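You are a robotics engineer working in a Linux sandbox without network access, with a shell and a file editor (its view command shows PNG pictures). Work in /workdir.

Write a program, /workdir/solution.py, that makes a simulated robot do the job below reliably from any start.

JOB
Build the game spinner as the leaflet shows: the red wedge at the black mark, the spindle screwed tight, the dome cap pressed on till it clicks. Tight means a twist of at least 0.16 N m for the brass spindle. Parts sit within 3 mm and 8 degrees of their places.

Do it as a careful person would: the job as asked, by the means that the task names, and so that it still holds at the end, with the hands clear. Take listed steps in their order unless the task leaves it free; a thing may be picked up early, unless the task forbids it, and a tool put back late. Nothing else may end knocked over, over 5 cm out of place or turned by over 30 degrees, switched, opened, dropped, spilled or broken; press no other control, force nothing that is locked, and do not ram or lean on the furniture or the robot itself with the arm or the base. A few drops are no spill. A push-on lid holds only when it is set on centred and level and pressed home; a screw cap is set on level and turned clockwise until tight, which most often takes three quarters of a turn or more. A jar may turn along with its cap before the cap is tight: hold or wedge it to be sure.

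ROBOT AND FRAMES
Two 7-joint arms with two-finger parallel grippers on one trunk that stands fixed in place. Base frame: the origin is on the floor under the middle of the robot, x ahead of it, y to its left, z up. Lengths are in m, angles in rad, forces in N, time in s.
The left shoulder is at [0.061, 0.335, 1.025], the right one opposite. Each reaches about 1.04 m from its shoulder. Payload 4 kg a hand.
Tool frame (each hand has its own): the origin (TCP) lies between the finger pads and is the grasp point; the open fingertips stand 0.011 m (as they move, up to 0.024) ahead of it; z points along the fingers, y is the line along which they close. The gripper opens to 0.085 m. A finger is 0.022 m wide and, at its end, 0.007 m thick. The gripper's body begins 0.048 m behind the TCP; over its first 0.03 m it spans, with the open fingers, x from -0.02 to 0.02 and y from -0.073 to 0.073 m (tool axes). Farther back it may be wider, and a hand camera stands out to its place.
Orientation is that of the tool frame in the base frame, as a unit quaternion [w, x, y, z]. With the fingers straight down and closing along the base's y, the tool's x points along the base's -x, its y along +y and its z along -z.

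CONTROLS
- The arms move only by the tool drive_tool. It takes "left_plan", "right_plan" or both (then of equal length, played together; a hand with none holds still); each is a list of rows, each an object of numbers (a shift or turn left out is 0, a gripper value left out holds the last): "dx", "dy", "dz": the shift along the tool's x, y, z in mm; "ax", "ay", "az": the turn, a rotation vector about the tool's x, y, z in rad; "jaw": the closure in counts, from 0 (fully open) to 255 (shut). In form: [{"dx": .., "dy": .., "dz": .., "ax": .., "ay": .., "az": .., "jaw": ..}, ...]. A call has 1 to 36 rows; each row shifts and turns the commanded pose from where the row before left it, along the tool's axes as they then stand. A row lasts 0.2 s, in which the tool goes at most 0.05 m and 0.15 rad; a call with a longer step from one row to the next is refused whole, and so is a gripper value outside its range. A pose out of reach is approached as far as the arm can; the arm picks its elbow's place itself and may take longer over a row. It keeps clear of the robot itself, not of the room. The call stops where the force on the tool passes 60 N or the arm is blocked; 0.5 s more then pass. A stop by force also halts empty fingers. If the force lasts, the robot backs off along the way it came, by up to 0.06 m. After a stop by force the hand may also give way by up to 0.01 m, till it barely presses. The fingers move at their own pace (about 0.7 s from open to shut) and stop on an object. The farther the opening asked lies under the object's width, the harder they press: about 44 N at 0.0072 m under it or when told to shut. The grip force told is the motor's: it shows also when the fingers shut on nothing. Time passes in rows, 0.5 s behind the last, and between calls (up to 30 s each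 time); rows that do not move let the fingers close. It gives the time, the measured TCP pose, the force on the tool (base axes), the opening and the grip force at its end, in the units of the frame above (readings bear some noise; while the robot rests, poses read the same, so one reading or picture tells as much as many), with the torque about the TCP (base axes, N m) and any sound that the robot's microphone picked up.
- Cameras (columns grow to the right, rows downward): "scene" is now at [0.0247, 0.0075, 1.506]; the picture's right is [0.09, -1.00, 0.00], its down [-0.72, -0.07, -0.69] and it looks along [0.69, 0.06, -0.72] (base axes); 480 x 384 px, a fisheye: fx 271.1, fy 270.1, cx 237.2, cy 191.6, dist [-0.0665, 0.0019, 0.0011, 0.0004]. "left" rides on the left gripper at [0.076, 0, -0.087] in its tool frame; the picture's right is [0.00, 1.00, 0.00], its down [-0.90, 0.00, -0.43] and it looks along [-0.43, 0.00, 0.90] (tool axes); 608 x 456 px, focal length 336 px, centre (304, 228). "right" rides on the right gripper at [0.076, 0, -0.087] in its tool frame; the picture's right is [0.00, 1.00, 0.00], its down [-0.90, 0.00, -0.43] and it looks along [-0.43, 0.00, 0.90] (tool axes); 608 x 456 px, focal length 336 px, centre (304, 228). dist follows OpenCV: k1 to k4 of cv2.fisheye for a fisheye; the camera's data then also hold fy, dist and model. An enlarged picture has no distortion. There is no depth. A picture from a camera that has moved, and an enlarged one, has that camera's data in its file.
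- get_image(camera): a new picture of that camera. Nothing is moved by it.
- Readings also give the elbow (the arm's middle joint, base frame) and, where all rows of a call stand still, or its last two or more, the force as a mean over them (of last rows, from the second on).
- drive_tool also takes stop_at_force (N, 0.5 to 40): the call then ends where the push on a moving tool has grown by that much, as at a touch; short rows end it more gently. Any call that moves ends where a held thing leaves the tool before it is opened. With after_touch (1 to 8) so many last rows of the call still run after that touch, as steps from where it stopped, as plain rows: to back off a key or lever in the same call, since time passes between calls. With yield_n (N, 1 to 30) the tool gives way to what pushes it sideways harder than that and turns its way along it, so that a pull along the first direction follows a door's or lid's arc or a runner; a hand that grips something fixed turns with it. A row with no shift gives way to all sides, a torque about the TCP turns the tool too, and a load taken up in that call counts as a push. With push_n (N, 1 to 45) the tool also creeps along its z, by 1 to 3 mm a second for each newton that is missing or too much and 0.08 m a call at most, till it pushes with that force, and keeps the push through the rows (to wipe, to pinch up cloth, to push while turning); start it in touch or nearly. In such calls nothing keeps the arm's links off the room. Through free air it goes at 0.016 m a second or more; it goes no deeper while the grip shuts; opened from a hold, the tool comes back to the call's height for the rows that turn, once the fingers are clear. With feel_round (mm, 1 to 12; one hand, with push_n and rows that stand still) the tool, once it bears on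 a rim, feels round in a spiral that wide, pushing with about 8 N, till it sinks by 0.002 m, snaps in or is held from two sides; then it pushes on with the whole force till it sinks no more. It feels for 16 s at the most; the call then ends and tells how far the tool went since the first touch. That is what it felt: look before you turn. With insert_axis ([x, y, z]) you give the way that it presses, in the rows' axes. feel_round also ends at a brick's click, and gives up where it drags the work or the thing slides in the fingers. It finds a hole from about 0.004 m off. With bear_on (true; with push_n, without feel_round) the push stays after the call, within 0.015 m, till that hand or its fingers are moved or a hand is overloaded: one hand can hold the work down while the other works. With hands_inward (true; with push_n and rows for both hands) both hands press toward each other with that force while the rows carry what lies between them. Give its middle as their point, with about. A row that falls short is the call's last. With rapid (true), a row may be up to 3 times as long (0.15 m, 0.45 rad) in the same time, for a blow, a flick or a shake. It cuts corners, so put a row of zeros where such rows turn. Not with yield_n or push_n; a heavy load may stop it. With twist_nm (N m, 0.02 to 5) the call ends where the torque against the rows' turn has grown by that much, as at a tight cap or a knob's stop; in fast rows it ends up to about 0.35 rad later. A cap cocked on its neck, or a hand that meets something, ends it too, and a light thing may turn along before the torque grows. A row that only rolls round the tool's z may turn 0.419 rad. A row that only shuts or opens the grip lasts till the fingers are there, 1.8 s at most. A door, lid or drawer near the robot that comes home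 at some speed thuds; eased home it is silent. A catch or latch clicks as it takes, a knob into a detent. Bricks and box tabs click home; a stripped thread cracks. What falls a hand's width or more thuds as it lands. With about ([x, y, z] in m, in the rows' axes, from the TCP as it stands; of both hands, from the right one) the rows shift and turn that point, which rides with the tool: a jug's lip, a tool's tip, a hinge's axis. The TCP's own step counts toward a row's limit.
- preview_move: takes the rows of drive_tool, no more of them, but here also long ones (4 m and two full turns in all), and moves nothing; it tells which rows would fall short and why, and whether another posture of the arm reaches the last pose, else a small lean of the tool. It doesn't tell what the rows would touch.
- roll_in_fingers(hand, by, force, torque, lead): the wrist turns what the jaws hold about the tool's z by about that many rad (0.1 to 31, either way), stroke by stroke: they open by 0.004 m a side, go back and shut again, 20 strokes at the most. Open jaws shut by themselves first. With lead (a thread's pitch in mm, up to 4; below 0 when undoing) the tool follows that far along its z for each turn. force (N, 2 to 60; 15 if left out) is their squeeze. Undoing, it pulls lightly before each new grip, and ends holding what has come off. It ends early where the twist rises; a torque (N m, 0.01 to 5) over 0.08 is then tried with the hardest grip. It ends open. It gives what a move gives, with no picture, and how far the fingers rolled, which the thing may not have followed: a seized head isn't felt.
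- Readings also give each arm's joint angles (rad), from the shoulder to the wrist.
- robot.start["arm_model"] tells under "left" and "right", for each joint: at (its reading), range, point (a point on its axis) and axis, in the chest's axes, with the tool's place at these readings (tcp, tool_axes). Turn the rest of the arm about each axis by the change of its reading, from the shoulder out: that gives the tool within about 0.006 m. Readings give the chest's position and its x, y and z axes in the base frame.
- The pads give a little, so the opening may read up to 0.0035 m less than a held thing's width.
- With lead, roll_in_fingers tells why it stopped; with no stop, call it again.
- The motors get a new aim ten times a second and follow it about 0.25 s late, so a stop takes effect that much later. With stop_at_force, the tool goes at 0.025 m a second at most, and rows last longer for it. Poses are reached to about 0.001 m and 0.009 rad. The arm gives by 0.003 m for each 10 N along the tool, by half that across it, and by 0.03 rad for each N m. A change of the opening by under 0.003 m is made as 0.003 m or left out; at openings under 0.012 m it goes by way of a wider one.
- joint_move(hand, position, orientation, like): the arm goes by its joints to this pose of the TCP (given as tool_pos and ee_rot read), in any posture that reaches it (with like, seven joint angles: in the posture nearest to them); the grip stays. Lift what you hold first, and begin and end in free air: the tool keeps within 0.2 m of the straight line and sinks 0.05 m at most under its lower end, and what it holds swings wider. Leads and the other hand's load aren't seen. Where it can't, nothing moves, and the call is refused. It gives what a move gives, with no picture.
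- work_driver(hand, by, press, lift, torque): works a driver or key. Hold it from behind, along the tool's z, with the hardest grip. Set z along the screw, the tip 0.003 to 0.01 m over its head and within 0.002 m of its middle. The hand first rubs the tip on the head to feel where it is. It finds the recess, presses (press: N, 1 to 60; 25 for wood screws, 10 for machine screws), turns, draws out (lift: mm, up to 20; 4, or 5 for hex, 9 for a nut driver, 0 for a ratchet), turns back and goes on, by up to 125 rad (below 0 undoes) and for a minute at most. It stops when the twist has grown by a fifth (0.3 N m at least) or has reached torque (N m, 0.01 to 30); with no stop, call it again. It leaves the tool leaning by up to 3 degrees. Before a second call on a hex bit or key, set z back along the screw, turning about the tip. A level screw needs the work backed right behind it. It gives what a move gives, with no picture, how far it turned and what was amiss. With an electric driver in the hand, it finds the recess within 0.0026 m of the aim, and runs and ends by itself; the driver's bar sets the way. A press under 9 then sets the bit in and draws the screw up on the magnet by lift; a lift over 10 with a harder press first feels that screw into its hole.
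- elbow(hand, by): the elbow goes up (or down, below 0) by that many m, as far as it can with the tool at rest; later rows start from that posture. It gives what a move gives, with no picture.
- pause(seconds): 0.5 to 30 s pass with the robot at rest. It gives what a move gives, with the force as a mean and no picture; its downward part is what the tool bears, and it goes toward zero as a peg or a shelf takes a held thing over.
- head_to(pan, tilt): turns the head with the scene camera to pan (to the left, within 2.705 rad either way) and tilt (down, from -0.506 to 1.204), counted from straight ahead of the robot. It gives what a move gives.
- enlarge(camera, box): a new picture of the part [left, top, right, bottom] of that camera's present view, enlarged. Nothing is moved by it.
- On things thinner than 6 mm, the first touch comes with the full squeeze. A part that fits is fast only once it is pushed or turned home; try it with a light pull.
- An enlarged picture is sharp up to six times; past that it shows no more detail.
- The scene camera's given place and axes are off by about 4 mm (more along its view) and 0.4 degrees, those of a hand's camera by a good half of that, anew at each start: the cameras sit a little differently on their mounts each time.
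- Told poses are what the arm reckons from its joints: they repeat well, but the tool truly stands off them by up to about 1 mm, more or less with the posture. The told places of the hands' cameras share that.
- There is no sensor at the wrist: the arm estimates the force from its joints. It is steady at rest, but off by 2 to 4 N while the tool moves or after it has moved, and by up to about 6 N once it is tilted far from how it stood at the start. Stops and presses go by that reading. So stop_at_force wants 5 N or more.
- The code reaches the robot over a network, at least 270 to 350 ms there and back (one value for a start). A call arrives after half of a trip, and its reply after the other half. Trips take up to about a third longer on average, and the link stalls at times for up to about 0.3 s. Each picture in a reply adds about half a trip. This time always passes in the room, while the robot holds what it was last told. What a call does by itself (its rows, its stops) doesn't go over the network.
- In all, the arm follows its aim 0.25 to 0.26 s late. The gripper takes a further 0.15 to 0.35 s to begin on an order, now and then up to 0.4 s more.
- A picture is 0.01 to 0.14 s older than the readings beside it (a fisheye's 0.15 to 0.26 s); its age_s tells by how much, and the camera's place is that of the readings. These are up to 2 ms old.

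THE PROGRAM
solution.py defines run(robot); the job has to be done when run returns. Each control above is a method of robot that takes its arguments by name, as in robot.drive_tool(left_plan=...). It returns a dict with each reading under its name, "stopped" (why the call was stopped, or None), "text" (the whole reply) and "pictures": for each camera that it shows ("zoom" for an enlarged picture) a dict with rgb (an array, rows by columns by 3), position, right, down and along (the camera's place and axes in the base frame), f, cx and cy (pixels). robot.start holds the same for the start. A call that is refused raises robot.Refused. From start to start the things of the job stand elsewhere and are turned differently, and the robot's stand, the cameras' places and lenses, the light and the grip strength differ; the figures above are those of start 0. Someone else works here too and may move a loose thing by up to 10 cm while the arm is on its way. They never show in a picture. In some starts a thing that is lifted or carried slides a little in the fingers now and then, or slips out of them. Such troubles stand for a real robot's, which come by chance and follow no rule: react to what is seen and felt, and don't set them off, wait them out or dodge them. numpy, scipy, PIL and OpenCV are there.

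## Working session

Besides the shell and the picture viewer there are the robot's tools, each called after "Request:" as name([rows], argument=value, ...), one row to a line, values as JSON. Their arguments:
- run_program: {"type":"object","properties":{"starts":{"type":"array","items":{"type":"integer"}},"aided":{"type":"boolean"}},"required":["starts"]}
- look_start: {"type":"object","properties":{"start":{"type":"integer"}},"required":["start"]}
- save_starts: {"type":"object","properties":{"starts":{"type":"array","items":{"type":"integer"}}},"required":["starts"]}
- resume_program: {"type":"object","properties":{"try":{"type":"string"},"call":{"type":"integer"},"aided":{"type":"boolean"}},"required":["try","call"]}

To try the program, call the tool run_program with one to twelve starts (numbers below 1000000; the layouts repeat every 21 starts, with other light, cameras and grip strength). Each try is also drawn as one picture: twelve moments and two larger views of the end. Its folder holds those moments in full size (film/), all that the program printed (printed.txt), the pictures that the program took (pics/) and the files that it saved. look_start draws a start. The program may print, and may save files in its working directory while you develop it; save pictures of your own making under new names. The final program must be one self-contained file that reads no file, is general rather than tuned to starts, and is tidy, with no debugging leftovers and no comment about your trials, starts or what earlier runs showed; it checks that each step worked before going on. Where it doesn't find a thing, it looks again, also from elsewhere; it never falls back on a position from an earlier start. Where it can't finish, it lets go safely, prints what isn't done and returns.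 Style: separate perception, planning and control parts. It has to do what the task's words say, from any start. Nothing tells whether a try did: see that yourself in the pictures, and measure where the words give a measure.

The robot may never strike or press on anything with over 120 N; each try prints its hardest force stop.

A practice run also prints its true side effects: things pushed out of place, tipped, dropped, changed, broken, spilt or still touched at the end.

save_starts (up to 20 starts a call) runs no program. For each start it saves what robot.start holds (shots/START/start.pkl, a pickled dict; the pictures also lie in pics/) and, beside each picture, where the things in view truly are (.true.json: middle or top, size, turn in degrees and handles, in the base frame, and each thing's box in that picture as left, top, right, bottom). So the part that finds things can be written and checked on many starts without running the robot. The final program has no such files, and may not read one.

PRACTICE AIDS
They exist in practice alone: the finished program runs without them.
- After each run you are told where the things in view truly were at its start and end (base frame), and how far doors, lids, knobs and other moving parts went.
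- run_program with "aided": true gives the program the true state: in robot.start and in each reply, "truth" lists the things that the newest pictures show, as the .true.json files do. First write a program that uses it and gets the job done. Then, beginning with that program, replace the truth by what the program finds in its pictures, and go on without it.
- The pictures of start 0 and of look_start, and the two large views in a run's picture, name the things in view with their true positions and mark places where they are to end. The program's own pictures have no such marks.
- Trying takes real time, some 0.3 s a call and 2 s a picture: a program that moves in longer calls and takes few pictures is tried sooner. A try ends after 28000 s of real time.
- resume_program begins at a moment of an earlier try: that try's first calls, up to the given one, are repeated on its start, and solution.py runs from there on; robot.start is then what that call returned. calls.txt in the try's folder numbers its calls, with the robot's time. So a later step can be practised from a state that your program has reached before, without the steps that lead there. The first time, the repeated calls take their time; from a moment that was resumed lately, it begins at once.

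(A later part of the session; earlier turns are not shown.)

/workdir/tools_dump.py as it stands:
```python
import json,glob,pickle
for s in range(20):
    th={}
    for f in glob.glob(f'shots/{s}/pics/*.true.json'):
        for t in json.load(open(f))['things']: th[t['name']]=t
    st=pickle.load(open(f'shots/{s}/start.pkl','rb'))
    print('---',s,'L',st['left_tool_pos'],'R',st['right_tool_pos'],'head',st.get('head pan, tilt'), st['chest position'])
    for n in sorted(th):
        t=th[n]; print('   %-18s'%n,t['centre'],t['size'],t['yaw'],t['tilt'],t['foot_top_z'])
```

```bash
cd /workdir; mkdir -p dev; mv tools_dump.py dev/; cat > dev/dump.py <<'E'
import json,glob,pickle,sys
for s in range(int(sys.argv[1]),int(sys.argv[2])):
    th={}
    for f in glob.glob(f'shots/{s}/pics/*.true.json'):
        for t in json.load(open(f))['things']: th[t['name']]=t
    st=pickle.load(open(f'shots/{s}/start.pkl','rb'))
    b=th.get('spinner base')
    print('---',s,'base',b and (b['centre'],b['yaw']), 'leaf', th.get('spinner leaflet',{}).get('centre'))
    import numpy as np
    a=np.radians(b['yaw']+90); R=np.array([[np.cos(a),np.sin(a)],[-np.sin(a),np.cos(a)]])
    nom={'red':(-8,172),'blue':(97,172),'orange':(-8,268),'purple':(97,268),'pink':(-8,-172),'teal':(97,-172),'yellow':(-8,-268),'green':(97,-268)}
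    out=[]
    for n in sorted(th):
        t=th[n]; d=R@(np.array(t['centre'][:2])-b['centre'][:2])*1000
        k=n.split()[0]
        if k in nom:
            if np.abs(d-nom[k]).max()>6 or abs(t['yaw']-b['yaw'])>3: out.append('%s(%d,%d) y%d t%d'%(k,*d,t['yaw'],t['tilt']))
        elif n in('spinner base','spinner board','spinner leaflet'): pass
        else: out.append('%s(%d,%d,%d) y%d t%d'%(n.split()[-1],*d,t['centre'][2]*1000,t['yaw'],t['tilt']))
    print('   ',' | '.join(out))
E
python3 dev/dump.py 0 40
```

```text
--- 0 base ([0.695, 0.37, 0.783], -90.0) leaf None
    spindle(-114,-150,795) y-90 t0 | cap(-306,-90,760) y130 t0 | bush(-160,-27,762) y-178 t44 | arrow(-114,221,767) y-90 t0 | collar(-209,-183,754) y148 t0
--- 1 base ([0.595, 0.37, 0.783], -90.0) leaf None
    spindle(-272,29,763) y-158 t90 | cap(-264,-103,760) y-139 t0 | bush(-187,61,755) y105 t0 | arrow(-114,221,767) y-90 t0 | collar(-304,-7,754) y122 t0
--- 2 base ([0.66, 0.359, 0.783], -90.0) leaf None
    spindle(-216,-99,763) y-1 t90 | cap(-221,-155,760) y-38 t0 | bush(-226,-51,755) y-159 t0 | red(-45,179) y-97 t0 | arrow(-114,221,767) y-90 t0 | collar(-113,-245,765) y-90 t0
--- 3 base ([0.645, 0.37, 0.783], -90.0) leaf None
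    spindle(-200,-180,763) y79 t90 | cap(-273,-170,760) y103 t0 | bush(-217,-61,755) y38 t0 | purple(82,265) y-171 t0 | arrow(-114,221,767) y-90 t0 | collar(-243,-115,754) y85 t0
--- 4 base ([0.614, 0.363, 0.783], -91.0) leaf None
    spindle(-191,-108,763) y164 t90 | cap(-333,-162,760) y131 t0 | bush(-228,-30,755) y10 t0 | red(-36,180) y-87 t0 | arrow(-114,221,767) y-91 t0 | collar(-286,-140,754) y177 t0
--- 5 base ([0.645, 0.37, 0.783], -90.0) leaf None
    spindle(-208,-226,763) y87 t90 | cap(-114,-291,771) y-90 t0 | bush(-193,0,755) y149 t0 | arrow(-114,221,767) y-90 t0 | collar(-224,-64,754) y-170 t0
--- 6 base ([0.661, 0.359, 0.783], -91.0) leaf None
    spindle(-188,-87,763) y133 t90 | cap(-112,-292,771) y-91 t0 | bush(-235,-278,755) y14 t0 | arrow(-116,220,767) y-91 t0 | collar(-113,-246,765) y-91 t0
--- 7 base ([0.662, 0.365, 0.783], -91.0) leaf [0.934, 0.37, 0.883]
    spindle(-210,-155,763) y-126 t90 | cap(-278,-268,760) y3 t0 | bush(-149,-29,766) y40 t0 | arrow(-113,222,767) y-91 t0 | collar(-227,9,754) y13 t0
--- 8 base ([0.67, 0.359, 0.783], -91.0) leaf None
    spindle(-183,-179,763) y-53 t90 | cap(-311,-205,760) y-28 t0 | bush(-161,-48,762) y144 t44 | arrow(-114,222,767) y-91 t0 | collar(-209,-224,754) y100 t0
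--- 9 base ([0.595, 0.37, 0.783], -90.0) leaf None
    blue(111,175) y-70 t0 | spindle(-176,-53,763) y60 t90 | cap(-237,-126,760) y36 t0 | bush(-203,-176,755) y-102 t0 | arrow(-114,221,767) y-90 t0 | collar(-210,-277,754) y-13 t0
--- 10 base ([0.645, 0.37, 0.783], -90.0) leaf None
    spindle(-225,-40,763) y-52 t93 | cap(-197,-154,760) y-132 t0 | bush(-195,24,755) y-144 t0 | arrow(-114,221,767) y-90 t0 | collar(-193,-244,754) y-92 t0
--- 11 base ([0.695, 0.37, 0.783], -90.0) leaf None
    spindle(-199,-192,763) y93 t90 | cap(-114,-291,771) y-90 t0 | bush(-114,-198,766) y-90 t0 | purple(134,264) y-94 t0 | arrow(-114,221,767) y-90 t0 | collar(-302,-229,754) y31 t0
--- 12 base ([0.645, 0.37, 0.783], -90.0) leaf None
    spindle(-206,-125,763) y52 t90 | cap(-302,-124,760) y-112 t0 | bush(152,-57,761) y69 t39 | arrow(-114,221,767) y-90 t0 | collar(-114,-245,765) y-90 t0
--- 13 base ([0.627, 0.359, 0.783], -90.0) leaf None
    spindle(-186,-173,763) y53 t90 | cap(-312,-156,760) y171 t0 | bush(-273,-50,755) y-171 t0 | arrow(-113,222,767) y-90 t0 | collar(-306,-242,754) y12 t0
--- 14 base ([0.7, 0.366, 0.783], -91.0) leaf None
    spindle(-183,-66,763) y-176 t90 | cap(-221,-285,760) y-42 t0 | bush(-212,-58,755) y-174 t0 | arrow(-115,222,767) y-91 t0 | collar(-246,-107,754) y-106 t0
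--- 15 base ([0.645, 0.37, 0.783], -90.0) leaf None
    spindle(-205,-181,763) y42 t90 | cap(-114,-291,771) y-90 t0 | bush(-114,-198,766) y-90 t0 | arrow(-114,221,767) y-90 t0 | collar(-206,-113,754) y-75 t0
--- 16 base ([0.595, 0.37, 0.783], -90.0) leaf None
    spindle(-160,-79,765) y-150 t88 | cap(-300,-121,760) y177 t0 | bush(-206,3,755) y101 t0 | arrow(-114,221,767) y-90 t0 | collar(-164,-15,760) y87 t90
--- 17 base ([0.695, 0.37, 0.783], -90.0) leaf None
    blue(99,175) y100 t0 | spindle(-241,-201,763) y-111 t90 | cap(-114,-291,771) y-90 t0 | bush(-160,-53,762) y-117 t45 | red(-9,168) y-169 t0 | arrow(-114,221,767) y-90 t0 | collar(-201,-221,754) y144 t0
--- 18 base ([0.665, 0.363, 0.783], -90.0) leaf None
    spindle(-217,-130,763) y-117 t90 | cap(-208,-220,760) y127 t0 | bush(-115,-197,766) y-90 t0 | arrow(-113,222,767) y-90 t0 | collar(-287,-40,754) y-179 t0
--- 19 base ([0.645, 0.37, 0.783], -90.0) leaf None
    spindle(-212,-127,763) y136 t90 | cap(-114,-291,771) y-90 t0 | red(-44,170) y-11 t0 | arrow(-114,221,767) y-90 t0 | collar(-187,-220,754) y-29 t0
--- 20 base ([0.715, 0.364, 0.783], -88.0) leaf None
    blue(91,172) y165 t0 | spindle(-167,-74,774) y157 t90 | cap(-117,-290,771) y-88 t0 | bush(-212,80,755) y129 t0 | arrow(-113,223,767) y-88 t0 | collar(-332,-146,754) y82 t0
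--- 21 base ([0.695, 0.37, 0.783], -90.0) leaf None
    spindle(-114,-150,795) y-90 t0 | cap(-306,-90,760) y130 t0 | bush(-160,-27,762) y-178 t44 | arrow(-114,221,767) y-90 t0 | collar(-209,-183,754) y148 t0
--- 22 base ([0.595, 0.37, 0.783], -90.0) leaf None
    spindle(-272,29,763) y-158 t90 | cap(-264,-103,760) y-139 t0 | bush(-187,61,755) y105 t0 | arrow(-114,221,767) y-90 t0 | collar(-304,-7,754) y122 t0
--- 23 base ([0.66, 0.359, 0.783], -90.0) leaf None
    spindle(-216,-99,763) y-1 t90 | cap(-221,-155,760) y-38 t0 | bush(-226,-51,755) y-159 t0 | red(-46,179) y-97 t0 | arrow(-114,221,767) y-90 t0 | collar(-114,-245,765) y-90 t0
--- 24 base ([0.645, 0.37, 0.783], -90.0) leaf [0.928, 0.401, 0.883]
    spindle(-200,-180,763) y79 t90 | cap(-273,-170,760) y103 t0 | bush(-217,-61,755) y38 t0 | purple(82,265) y-171 t0 | arrow(-114,221,767) y-90 t0
--- 25 base ([0.614, 0.363, 0.783], -91.0) leaf None
    spindle(-191,-108,763) y164 t90 | cap(-333,-162,760) y131 t0 | bush(-228,-30,755) y10 t0 | red(-36,180) y-87 t0 | arrow(-114,221,767) y-91 t0 | collar(-286,-140,754) y177 t0
--- 26 base ([0.645, 0.37, 0.783], -90.0) leaf None
    spindle(-208,-226,763) y87 t90 | cap(-114,-291,771) y-90 t0 | bush(-193,0,755) y149 t0 | arrow(-114,221,767) y-90 t0 | collar(-224,-64,754) y-170 t0
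--- 27 base ([0.661, 0.359, 0.783], -91.0) leaf None
    spindle(-188,-87,763) y133 t90 | cap(-112,-292,771) y-91 t0 | bush(-235,-279,755) y14 t0 | arrow(-116,220,767) y-91 t0 | collar(-113,-246,765) y-91 t0
--- 28 base ([0.662, 0.365, 0.783], -91.0) leaf None
    spindle(-210,-155,763) y-126 t90 | cap(-278,-268,760) y3 t0 | bush(-149,-29,766) y40 t0 | arrow(-113,222,767) y-91 t0 | collar(-227,9,754) y13 t0
--- 29 base ([0.67, 0.359, 0.783], -91.0) leaf None
    spindle(-183,-179,763) y-53 t90 | cap(-311,-205,760) y-28 t0 | bush(-162,-48,762) y144 t44 | arrow(-114,222,767) y-91 t0 | collar(-209,-224,754) y100 t0
--- 30 base ([0.595, 0.37, 0.783], -90.0) leaf None
    blue(111,175) y-70 t0 | spindle(-176,-53,763) y60 t90 | cap(-237,-126,760) y36 t0 | bush(-203,-176,755) y-102 t0 | arrow(-114,221,767) y-90 t0 | collar(-210,-277,754) y-13 t0
--- 31 base ([0.645, 0.37, 0.783], -90.0) leaf None
    spindle(-225,-40,763) y-52 t93 | cap(-197,-154,760) y-132 t0 | bush(-195,24,755) y-144 t0 | arrow(-114,221,767) y-90 t0 | collar(-193,-244,754) y-92 t0
--- 32 base ([0.695, 0.37, 0.783], -90.0) leaf None
    spindle(-199,-192,763) y93 t90 | cap(-114,-291,771) y-90 t0 | bush(-114,-198,766) y-90 t0 | purple(134,264) y-94 t0 | arrow(-114,221,767) y-90 t0 | collar(-302,-229,754) y31 t0
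--- 33 base ([0.645, 0.37, 0.783], -90.0) leaf None
    spindle(-206,-125,763) y52 t90 | cap(-301,-124,760) y-112 t0 | bush(152,-57,761) y69 t39 | arrow(-114,221,767) y-90 t0 | collar(-114,-245,765) y-90 t0
--- 34 base ([0.627, 0.359, 0.783], -90.0) leaf None
    spindle(-186,-173,763) y53 t90 | cap(-312,-156,760) y171 t0 | bush(-273,-50,755) y-171 t0 | arrow(-113,222,767) y-90 t0 | collar(-306,-242,754) y12 t0
--- 35 base ([0.7, 0.366, 0.783], -91.0) leaf None
    spindle(-183,-66,763) y-176 t90 | cap(-221,-285,760) y-42 t0 | bush(-212,-58,755) y-174 t0 | arrow(-115,222,767) y-91 t0 | collar(-246,-107,754) y-106 t0
--- 36 base ([0.645, 0.37, 0.783], -90.0) leaf None
    spindle(-205,-181,763) y42 t90 | cap(-114,-291,771) y-90 t0 | bush(-114,-198,766) y-90 t0 | arrow(-114,221,767) y-90 t0 | collar(-206,-113,754) y-75 t0
--- 37 base ([0.595, 0.37, 0.783], -90.0) leaf None
    spindle(-161,-79,765) y-150 t88 | cap(-300,-121,760) y177 t0 | bush(-207,3,755) y101 t0 | arrow(-114,221,767) y-90 t0 | collar(-165,-15,760) y87 t90
--- 38 base ([0.695, 0.37, 0.783], -90.0) leaf None
    blue(99,175) y100 t0 | spindle(-241,-201,763) y-111 t90 | cap(-114,-291,771) y-90 t0 | bush(-160,-53,762) y-117 t45 | red(-9,168) y-169 t0 | arrow(-114,221,767) y-90 t0 | collar(-201,-221,754) y144 t0
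--- 39 base ([0.665, 0.363, 0.783], -90.0) leaf None
    spindle(-217,-130,763) y-117 t90 | cap(-208,-220,760) y127 t0 | bush(-115,-197,766) y-90 t0 | arrow(-113,222,767) y-90 t0 | collar(-287,-40,754) y-179 t0
```

```bash
cd /workdir; cat > dev/mont.py <<'E'
import sys,cv2,numpy as np
def mont(files,out,cols=3,scale=1.0,labels=None):
    ims=[cv2.imread(f) if isinstance(f,str) else f for f in files]
    h=max(i.shape[0] for i in ims); w=max(i.shape[1] for i in ims)
    rows=(len(ims)+cols-1)//cols
    M=np.zeros((rows*h,cols*w,3),np.uint8)
    for k,i in enumerate(ims):
        r,c=divmod(k,cols); M[r*h:r*h+i.shape[0],c*w:c*w+i.shape[1]]=i
        lab=labels[k] if labels else (files[k][-28:] if isinstance(files[k],str) else '')
        cv2.putText(M,str(lab),(c*w+4,r*h+16),0,0.5,(0,0,0),3); cv2.putText(M,str(lab),(c*w+4,r*h+16),0,0.5,(0,255,255),1)
    if scale!=1: M=cv2.resize(M,None,fx=scale,fy=scale,interpolation=cv2.INTER_AREA if scale<1 else cv2.INTER_CUBIC)
    cv2.imwrite(out,M)
if __name__=='__main__':
    mont(sys.argv[4:],sys.argv[1],int(sys.argv[2]),float(sys.argv[3]))
E
python3 dev/mont.py dev/m.png 3 1 shots/{1,2,3,7,12,16}/pics/000_left.png; python3 dev/mont.py dev/m2.png 4 1 shots/{1,2,3,7,12,16,19,20}/pics/000_scene.png
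```

```text
(no output)
```

View /workdir/dev/m.png

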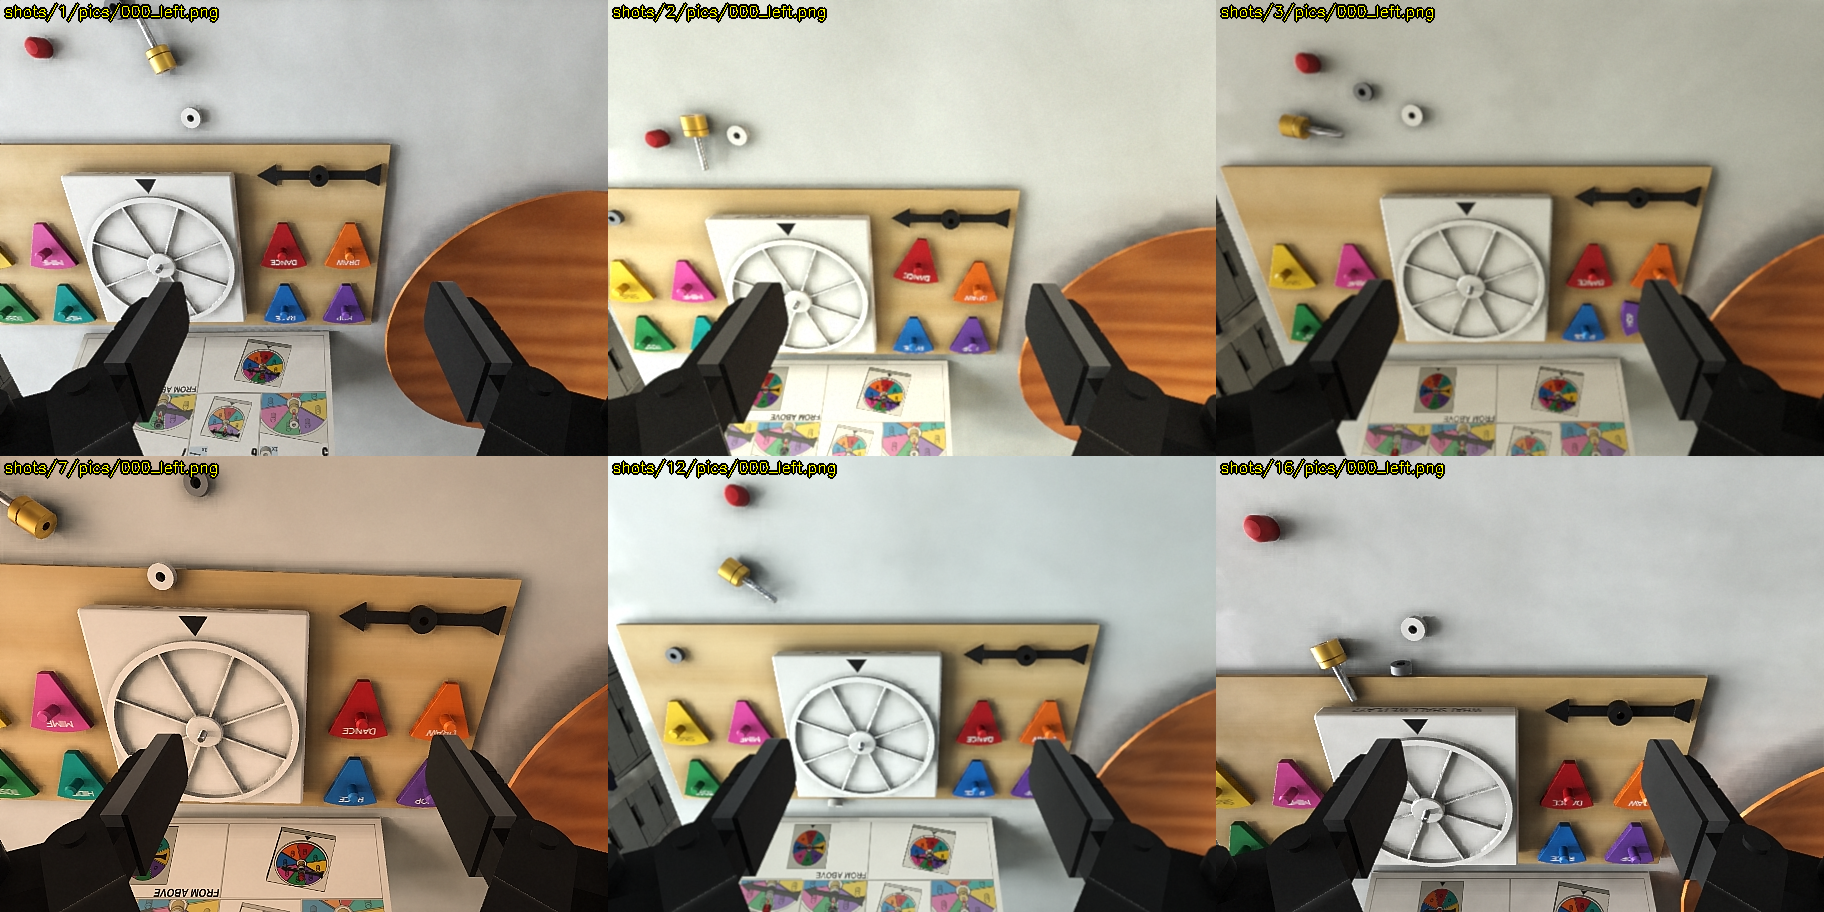

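View /workdir/dev/m2.png

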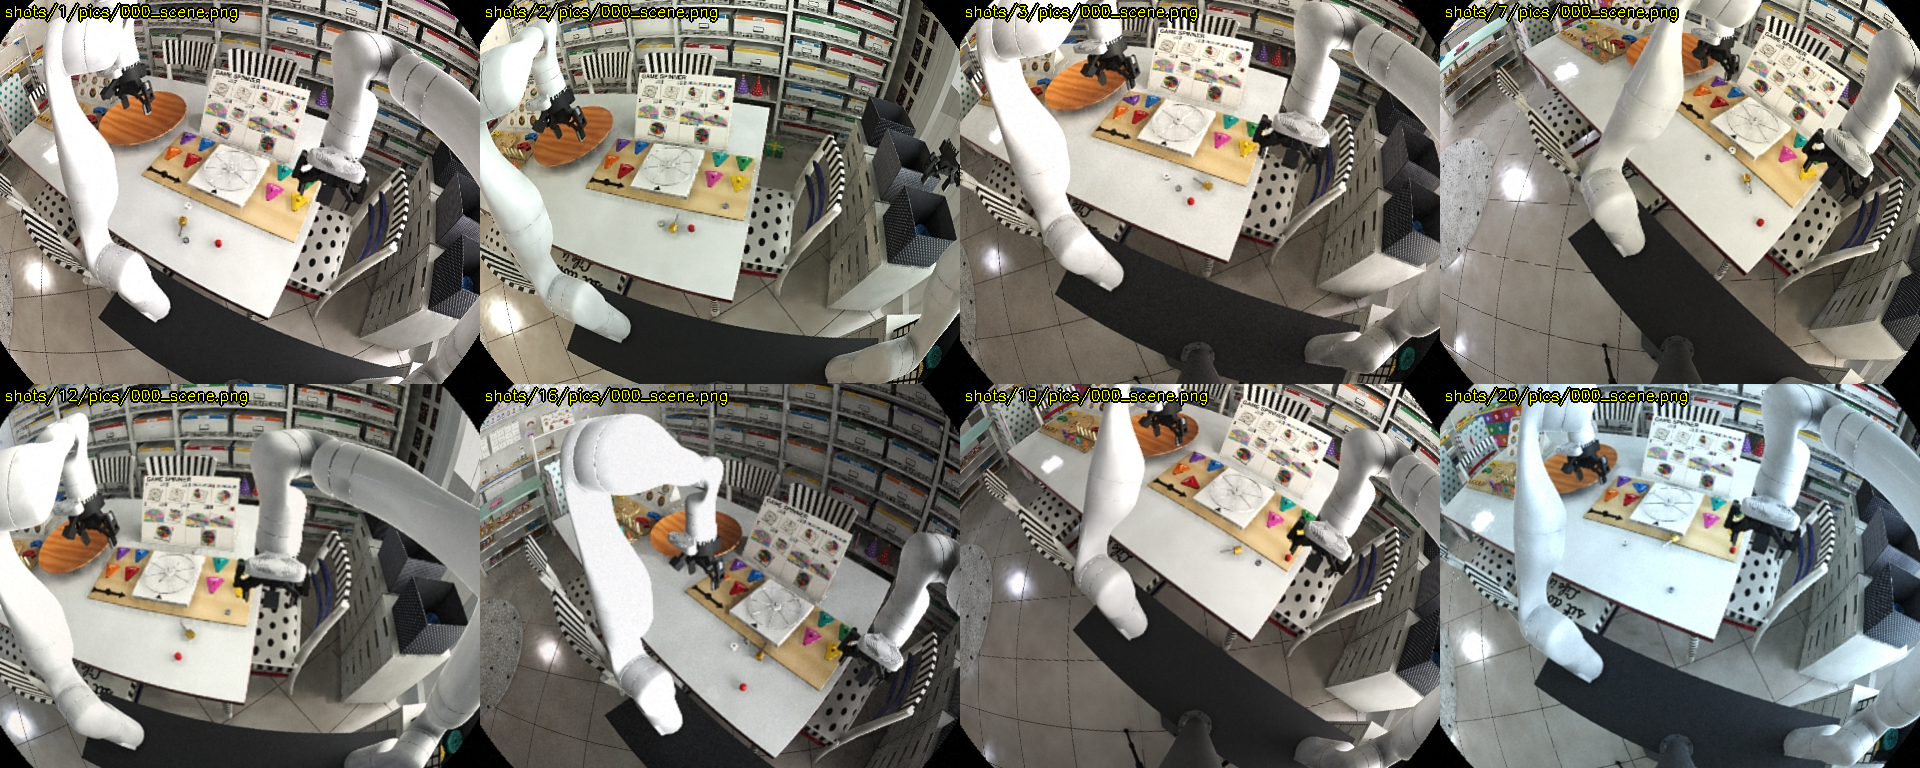

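```bash
cd /workdir; cat > dev/lib0.py <<'E'
import numpy as np, cv2, pickle
from scipy.spatial.transform import Rotation as Rot
def quat2R(q): return Rot.from_quat([q[1],q[2],q[3],q[0]]).as_matrix()
def R2quat(R):
    q=Rot.from_matrix(R).as_quat(); return [float(q[3]),float(q[0]),float(q[1]),float(q[2])]
DOWN=np.diag([-1.,1,-1])
def Rz(a): return Rot.from_rotvec([0,0,a]).as_matrix()
def Ry(a): return Rot.from_rotvec([0,a,0]).as_matrix()
def Rx(a): return Rot.from_rotvec([a,0,0]).as_matrix()
class Arm:
    def __init__(s,robot,hand,st):
        s.r=robot; s.h=hand; s.upd(st)
    def upd(s,st):
        s.st=st; s.p=np.array(st[s.h+'_tool_pos']); s.R=quat2R(st[s.h+'_ee_rot']); return st
    def rows(s,p,R,step=0.04,turn=0.14,jaw=None):
        d=np.array(p)-s.p; rv=Rot.from_matrix(s.R.T@R).as_rotvec()
        n=int(max(1,np.ceil(np.linalg.norm(d)/step),np.ceil(np.linalg.norm(rv)/turn)))
        rows=[]; Rc=s.R.copy()
        for i in range(n):
            t=Rc.T@d/n*1000
            row=dict(dx=t[0],dy=t[1],dz=t[2],ax=rv[0]/n,ay=rv[1]/n,az=rv[2]/n)
            row={k:float(v) for k,v in row.items()}
            if jaw is not None: row['jaw']=jaw
            rows.append(row); Rc=Rc@Rot.from_rotvec(rv/n).as_matrix()
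        return rows
    def drive(s,rows,**k): return s.upd(s.r.drive_tool(**{s.h+'_plan':rows},**k))
    def go(s,p,R,step=0.04,jaw=None,**k):
        rows=s.rows(p,R,step,jaw=jaw)
        for i in range(0,len(rows),36): st=s.drive(rows[i:i+36],**k)
        return st
def save(pic,name):
    cv2.imwrite(name+'.png',cv2.cvtColor(np.asarray(pic['rgb']),cv2.COLOR_RGB2BGR))
    pickle.dump(pic,open(name+'.pkl','wb'))
E
cat dev/lib0.py > solution.py; cat >> solution.py <<'E'
def run(robot):
    L=Arm(robot,'left',robot.start)
    st=L.go([0.70,0.37,1.03],Ry(-0.55)@DOWN)
    print(st['text']); print(list(st['pictures']))
    r=robot.get_image(camera='left'); save(r['pictures']['left'],'leaf')
    print(r['text'])
    k=0
    for y in (0,152,304):
        for x in (0,152,304):
            pass
    for box in ([100,0,304,153],[304,0,508,153],[100,120,304,273],[304,120,508,273],[100,240,304,393],[304,240,508,393]):
        r=robot.enlarge(camera='left',box=box); save(r['pictures']['zoom'],'z%d'%k); k+=1
    print(r['text'], {k:v for k,v in r['pictures']['zoom'].items() if k!='rgb'})
E
```

```text
(no output)
```

Request:
run_program(starts=[0], aided=true)

```text
start 0: the program ran to its end; ended at 6 s after 8 calls; force stops 0; side effects: none; picture: runs/003_start0/film.png
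truly, at the start (base frame, m): spinner base middle [0.695, 0.37, 0.783], turned -90.0 degrees; red game wedge middle [0.687, 0.542, 0.774], turned -90.0 degrees; teal game wedge middle [0.792, 0.198, 0.774], turned -90.0 degrees; yellow game wedge middle [0.687, 0.102, 0.774], turned -90.0 degrees; purple game wedge middle [0.792, 0.638, 0.774], turned -90.0 degrees; green game wedge middle [0.792, 0.102, 0.774], turned -90.0 degrees; pink game wedge middle [0.687, 0.198, 0.774], turned -90.0 degrees; blue game wedge middle [0.792, 0.542, 0.774], turned -90.0 degrees; orange game wedge middle [0.687, 0.638, 0.774], turned -90.0 degrees; nylon bush middle [0.534, 0.342, 0.762], turned -178.0 degrees; spinner arrow middle [0.58, 0.592, 0.767], turned -90.0 degrees; top collar middle [0.485, 0.187, 0.754], turned 148.0 degrees; brass spindle middle [0.58, 0.22, 0.795], turned -90.0 degrees; dome cap middle [0.388, 0.279, 0.76], turned 130.0 degrees; spinner board middle [0.69, 0.37, 0.755], turned -90.0 degrees
truly, at the end (base frame, m): spinner base middle [0.695, 0.37, 0.783], turned -90.0 degrees; red game wedge middle [0.687, 0.542, 0.774], turned -90.0 degrees; teal game wedge middle [0.792, 0.198, 0.774], turned -90.0 degrees; yellow game wedge middle [0.687, 0.102, 0.774], turned -90.0 degrees; purple game wedge middle [0.792, 0.638, 0.774], turned -90.0 degrees; green game wedge middle [0.792, 0.102, 0.774], turned -90.0 degrees; pink game wedge middle [0.687, 0.198, 0.774], turned -90.0 degrees; blue game wedge middle [0.792, 0.542, 0.774], turned -90.0 degrees; orange game wedge middle [0.687, 0.638, 0.774], turned -90.0 degrees; nylon bush middle [0.534, 0.342, 0.762], turned -178.0 degrees; spinner arrow middle [0.58, 0.592, 0.767], turned -90.0 degrees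; top collar middle [0.485, 0.187, 0.754], turned 148.0 degrees; brass spindle middle [0.58, 0.22, 0.795], turned -90.0 degrees; dome cap middle [0.388, 0.279, 0.76], turned 130.0 degrees; spinner board middle [0.69, 0.37, 0.755], turned -90.0 degrees; spinner leaflet middle [0.972, 0.398, 0.883], turned -87.0 degrees
time: 2.0
left_tool_pos: [0.7, 0.3698, 1.0306]
left_ee_rot: [0.271, 0.0, 0.963, 0.001]
left_ft_force: [0.0, 1.0, -1.2]
left_wrist_torque: [-0.07, -0.11, -0.11]
left_opening: 0.0851
left_grasp_force: 0.0
left_joint angles: [0.225, 0.476, 0.483, 1.48, -0.449, 0.723, -2.728]
left_elbow: [0.252, 0.292, 1.3969]
right_tool_pos: [0.3758, -0.0194, 1.1024]
right_ee_rot: [0.0, 0.001, 1.0, 0.0]
right_ft_force: [0.3, 0.5, -0.1]
right_wrist_torque: [-0.08, 0.07, 0.0]
right_opening: 0.0851
right_grasp_force: 0.0
right_joint angles: [0.78, 0.311, 0.009, 1.302, -0.002, 1.529, 2.368]
right_elbow: [0.155, -0.2431, 1.4251]
left joints allow a turn about the tool's z of: [6.283, -0.698]
chest position: [-0.0, 0.0001, 1.0249]
chest axes: [[1.0, -0.0001, 0.0], [0.0001, 1.0, 0.0], [0.0, 0.0, 1.0]]
head pan, tilt: [0.094, 0.81]
[]
taken
2.98 times; it has an f, cx and cy of its own {'position': array([0.5897, 0.3703, 1.064 ]), 'right': array([-5.e-04,  1.e+00, -3.e-04]), 'down': array([5.460e-01, 6.000e-04, 8.377e-01]), 'along': array([ 8.377e-01,  2.000e-04, -5.460e-01]), 'f': 1001.9, 'cx': 0.0, 'cy': -35.8, 'age_s': 0.042}
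```

```bash
cd /workdir; ls -R runs/003_start0; cat runs/003_start0/calls.txt; cd runs/003_start0; python3 - <<'E'
import cv2,sys
sys.path.insert(0,'/workdir/dev')
from mont import mont
import glob
d=glob.glob('**/z0.png',recursive=True)[0][:-6]
mont([cv2.rotate(cv2.imread(d+'z%d.png'%k),cv2.ROTATE_180) for k in (5,4,3,2,1,0)],'/workdir/dev/m.png',2)
cv2.imwrite('/workdir/dev/m2.png',cv2.resize(cv2.rotate(cv2.imread(d+'leaf.png'),cv2.ROTATE_180),None,fx=2,fy=2))
E
```

```text
runs/003_start0:
calls.txt
film
film.png
leaf.pkl
leaf.png
pics
printed.txt
solution.py
z0.pkl
z0.png
z1.pkl
z1.png
z2.pkl
z2.png
z3.pkl
z3.png
z4.pkl
z4.png
z5.pkl
z5.png

runs/003_start0/film:
00_0s.png
01_0s.png
02_0s.png
03_5s.png
04_5s.png
05_5s.png
06_5s.png
07_5s.png
08_5s.png
09_6s.png
10_6s.png
11_6s.png

runs/003_start0/pics:
000_left.json
000_left.png
000_right.json
000_right.png
000_scene.json
000_scene.png
002_left.json
002_left.png
003_zoom.json
003_zoom.png
004_zoom.json
004_zoom.png
005_zoom.json
005_zoom.png
006_zoom.json
006_zoom.png
007_zoom.json
007_zoom.png
008_zoom.json
008_zoom.png
1 2.0 s drive_tool
2 2.4 s get_image
3 2.8 s enlarge
4 3.3 s enlarge
5 3.8 s enlarge
6 4.2 s enlarge
7 4.7 s enlarge
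8 5.4 s enlarge
```

View /workdir/dev/m.png

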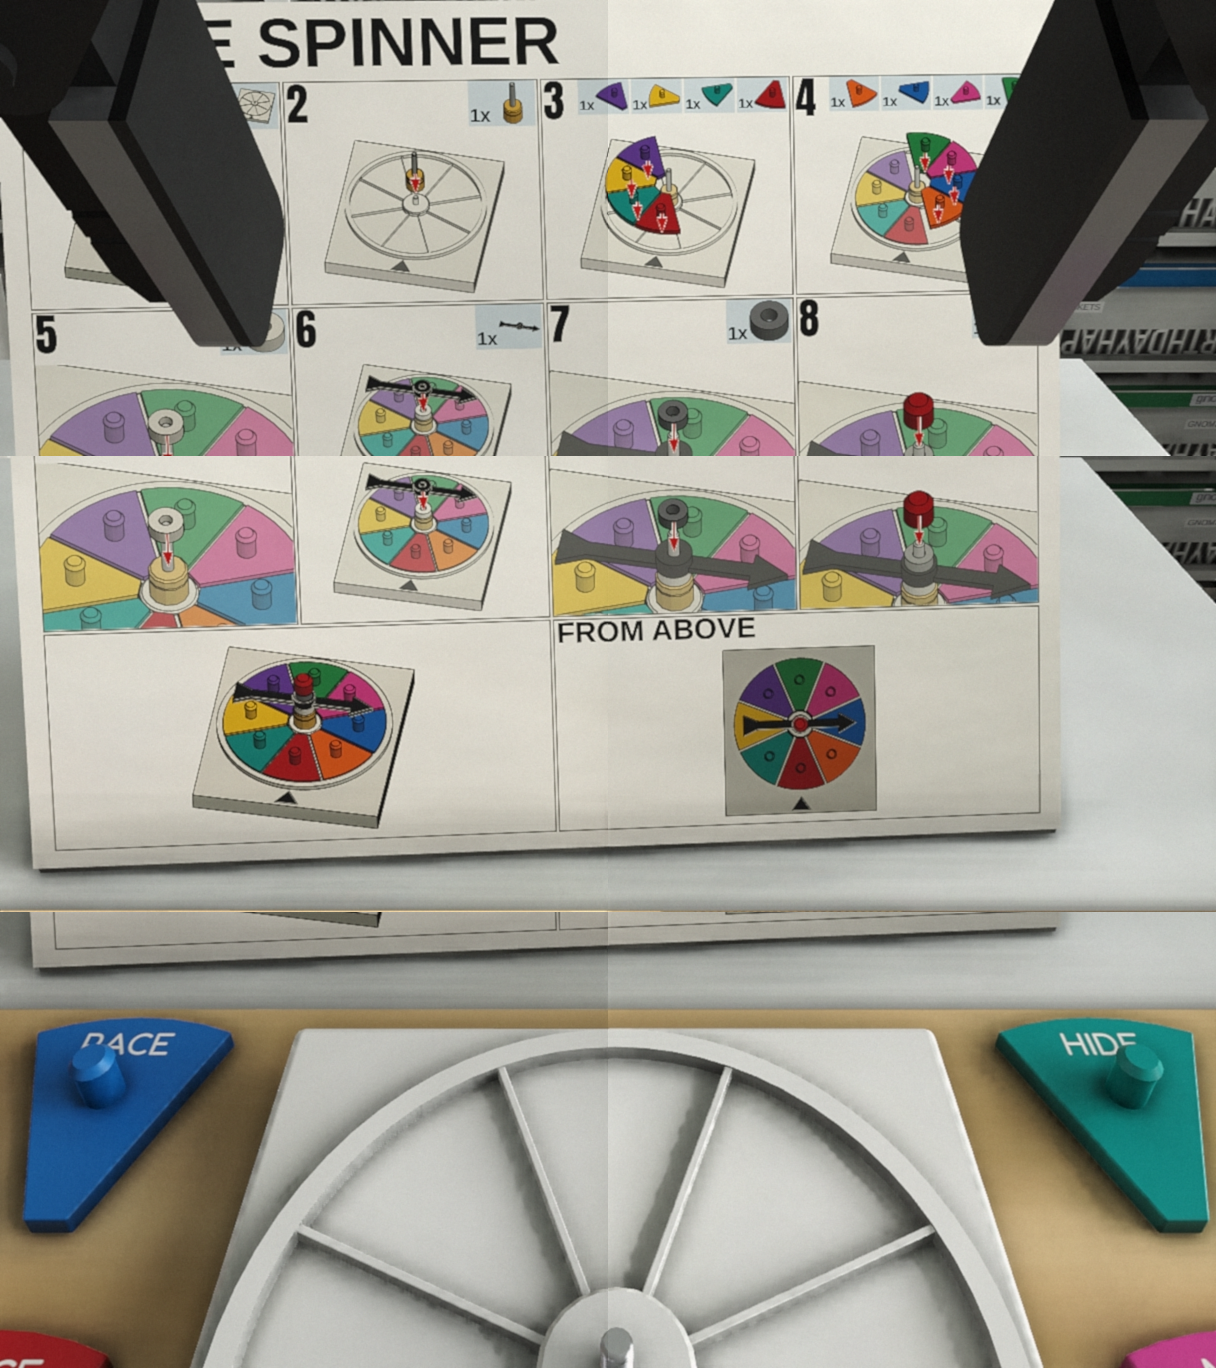

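View /workdir/dev/m2.png

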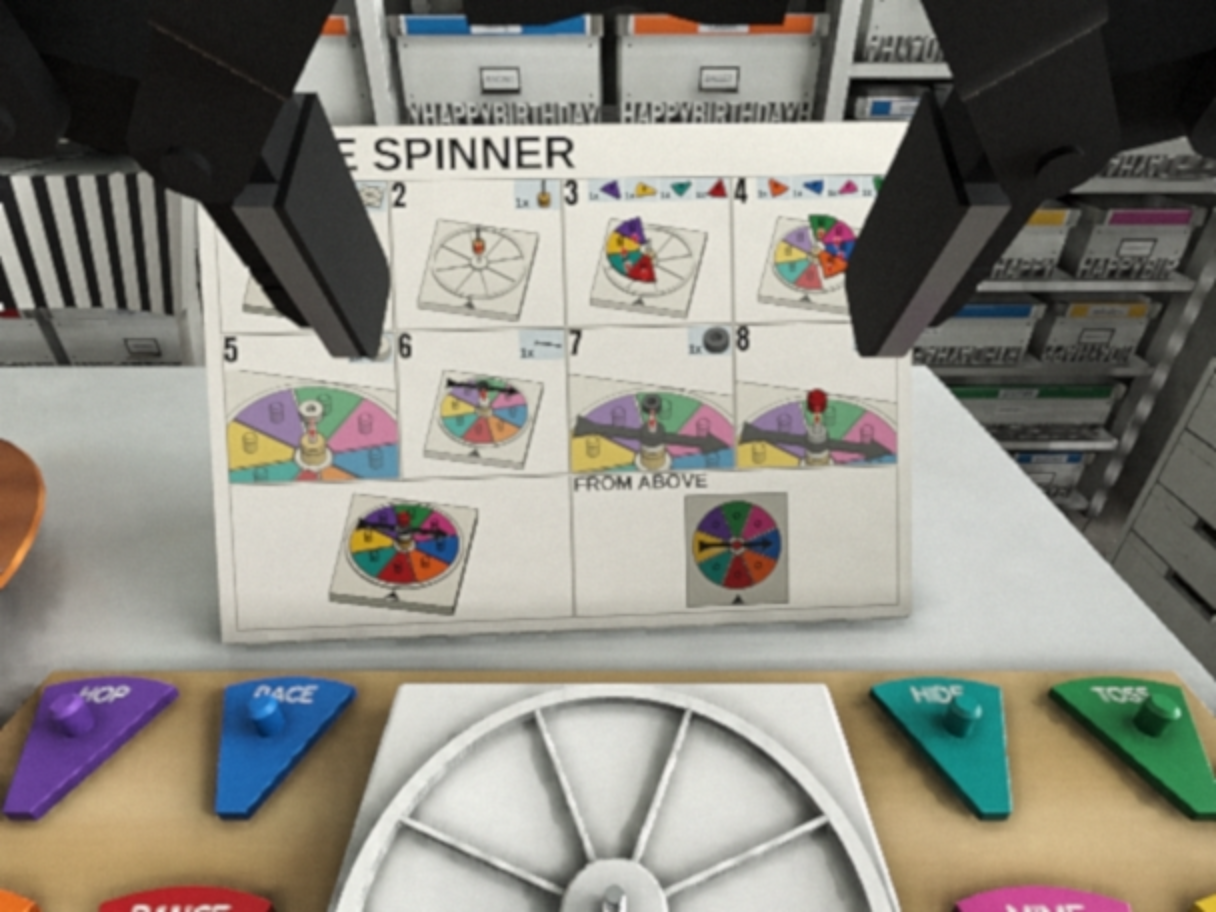

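```bash
cd /workdir; cat >> dev/lib0.py <<'E'
CAMP=np.array([0.076,0,-0.087]); CA=np.arctan2(0.43,0.903)
def look_pose(pt,dist,yaw=0,pitch=0):
    """camera axis pitched from straight down by pitch (forward), heading yaw"""
    R=Rz(yaw)@Ry(-(pitch-CA))@DOWN
    along=R@np.array([-np.sin(CA),0,np.cos(CA)])
    c=np.array(pt)-along*dist
    return c-R@CAMP,R
def project(pic,P):
    d=np.asarray(P,float)-pic['position']; z=d@pic['along']
    return np.stack([pic['cx']+pic['f']*(d@pic['right'])/z,pic['cy']+pic['f']*(d@pic['down'])/z],-1)
def zoom(robot,hand,k,name,c=(304,228)):
    w=304/k;h=228/k
    r=robot.enlarge(camera=hand,box=[int(c[0]-w),int(c[1]-h),int(c[0]+w),int(c[1]+h)]); save(r['pictures']['zoom'],name)
def snap(robot,hand,name):
    r=robot.get_image(camera=hand); save(r['pictures'][hand],name); return r
E
cat dev/lib0.py > solution.py; cat >> solution.py <<'E'
def run(robot):
    L=Arm(robot,'left',robot.start)
    def view(name,pt,dist,yaw,pitch,k):
        p,R=look_pose(pt,dist,yaw,pitch)
        L.go(L.p+[0,0,max(0,0.92-L.p[2])],L.R)
        L.go([p[0],p[1],max(p[2],0.92)],R); st=L.go(p,R)
        print(name,np.round(L.p-p,4),st['stopped'])
        zoom(robot,'left',k,name)
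    view('base_top',[0.705,0.37,0.785],0.33,0,0,1.5)
    view('hub_top',[0.705,0.37,0.785],0.19,0,0,4)
    view('hub_side',[0.705,0.37,0.79],0.2,0,1.05,4)
    view('wedge_top',[0.687,0.542,0.775],0.19,0,0,2.5)
    view('wedge_side',[0.687,0.542,0.775],0.2,0,1.05,3)
    view('arrow_top',[0.58,0.592,0.77],0.2,0,0,1.7)
    view('arrow_side',[0.58,0.592,0.77],0.2,0,1.05,3)
    view('spindle_top',[0.58,0.22,0.79],0.22,0,0,5)
    view('spindle_side',[0.58,0.22,0.795],0.2,0,1.15,3)
    view('bush_top',[0.534,0.342,0.762],0.19,0,0,6)
    view('collar_top',[0.485,0.187,0.754],0.19,0,0,6)
    view('collar_side',[0.485,0.187,0.754],0.2,0,1.0,6)
    view('cap_top',[0.388,0.279,0.76],0.19,0,0,6)
    view('cap_side',[0.388,0.279,0.76],0.2,-0.5,1.0,6)
E
```

```text
(no output)
```

Request:
run_program(starts=[0])

```text
start 0: the program ran to its end; ended at 84 s after 56 calls; force stops 0; side effects: none; picture: runs/004_start0/film.png
truly, at the start (base frame, m): spinner base middle [0.695, 0.37, 0.783], turned -90.0 degrees; red game wedge middle [0.687, 0.542, 0.774], turned -90.0 degrees; teal game wedge middle [0.792, 0.198, 0.774], turned -90.0 degrees; yellow game wedge middle [0.687, 0.102, 0.774], turned -90.0 degrees; purple game wedge middle [0.792, 0.638, 0.774], turned -90.0 degrees; green game wedge middle [0.792, 0.102, 0.774], turned -90.0 degrees; pink game wedge middle [0.687, 0.198, 0.774], turned -90.0 degrees; blue game wedge middle [0.792, 0.542, 0.774], turned -90.0 degrees; orange game wedge middle [0.687, 0.638, 0.774], turned -90.0 degrees; nylon bush middle [0.534, 0.342, 0.762], turned -178.0 degrees; spinner arrow middle [0.58, 0.592, 0.767], turned -90.0 degrees; top collar middle [0.485, 0.187, 0.754], turned 148.0 degrees; brass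 spindle middle [0.58, 0.22, 0.795], turned -90.0 degrees; dome cap middle [0.388, 0.279, 0.76], turned 130.0 degrees; spinner board middle [0.69, 0.37, 0.755], turned -90.0 degrees
truly, at the end (base frame, m): spinner base middle [0.695, 0.37, 0.783], turned -90.0 degrees; red game wedge middle [0.687, 0.542, 0.774], turned -90.0 degrees; teal game wedge middle [0.792, 0.198, 0.774], turned -90.0 degrees; yellow game wedge middle [0.687, 0.102, 0.774], turned -90.0 degrees; purple game wedge middle [0.792, 0.638, 0.774], turned -90.0 degrees; green game wedge middle [0.792, 0.102, 0.774], turned -90.0 degrees; pink game wedge middle [0.687, 0.198, 0.774], turned -90.0 degrees; blue game wedge middle [0.792, 0.542, 0.774], turned -90.0 degrees; orange game wedge middle [0.687, 0.638, 0.774], turned -90.0 degrees; nylon bush middle [0.534, 0.342, 0.762], turned -178.0 degrees; spinner arrow middle [0.58, 0.592, 0.767], turned -90.0 degrees; top collar middle [0.485, 0.187, 0.754], turned 148.0 degrees; brass spindle middle [0.58, 0.22, 0.795], turned -90.0 degrees; dome cap middle [0.388, 0.279, 0.76], turned 130.0 degrees; spinner board middle [0.69, 0.37, 0.755], turned -90.0 degrees
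base_top [-0.1061  0.0188  0.0356] None
hub_top [-0.0874  0.0152  0.1431] None
hub_side [ 0.0008 -0.0005 -0.0006] None
wedge_top [-0.0203 -0.046   0.0624] None
wedge_side [ 0.0016 -0.0007  0.0001] None
arrow_top [-0.0015 -0.0022  0.0287] None
arrow_side [-0.      0.      0.0002] None
spindle_top [0.0013 0.0007 0.0008] None
spindle_side [-0.     -0.0007 -0.0003] None
bush_top [-0.0001 -0.0008  0.0003] None
collar_top [ 0.0005 -0.0008 -0.0008] None
collar_side [ 0.0004  0.0006 -0.0004] None
cap_top [ 0.0004  0.0007 -0.0001] None
cap_side [ 0.0069 -0.0016  0.085 ] None
```

```bash
cd /workdir/runs/004_start0; python3 ../../dev/mont.py ../../dev/m.png 3 1 base_top.png hub_top.png hub_side.png wedge_top.png wedge_side.png arrow_top.png arrow_side.png spindle_top.png spindle_side.png;  python3 ../../dev/mont.py ../../dev/m2.png 3 1 bush_top.png collar_top.png collar_side.png cap_top.png cap_side.png
```

```text
(no output)
```

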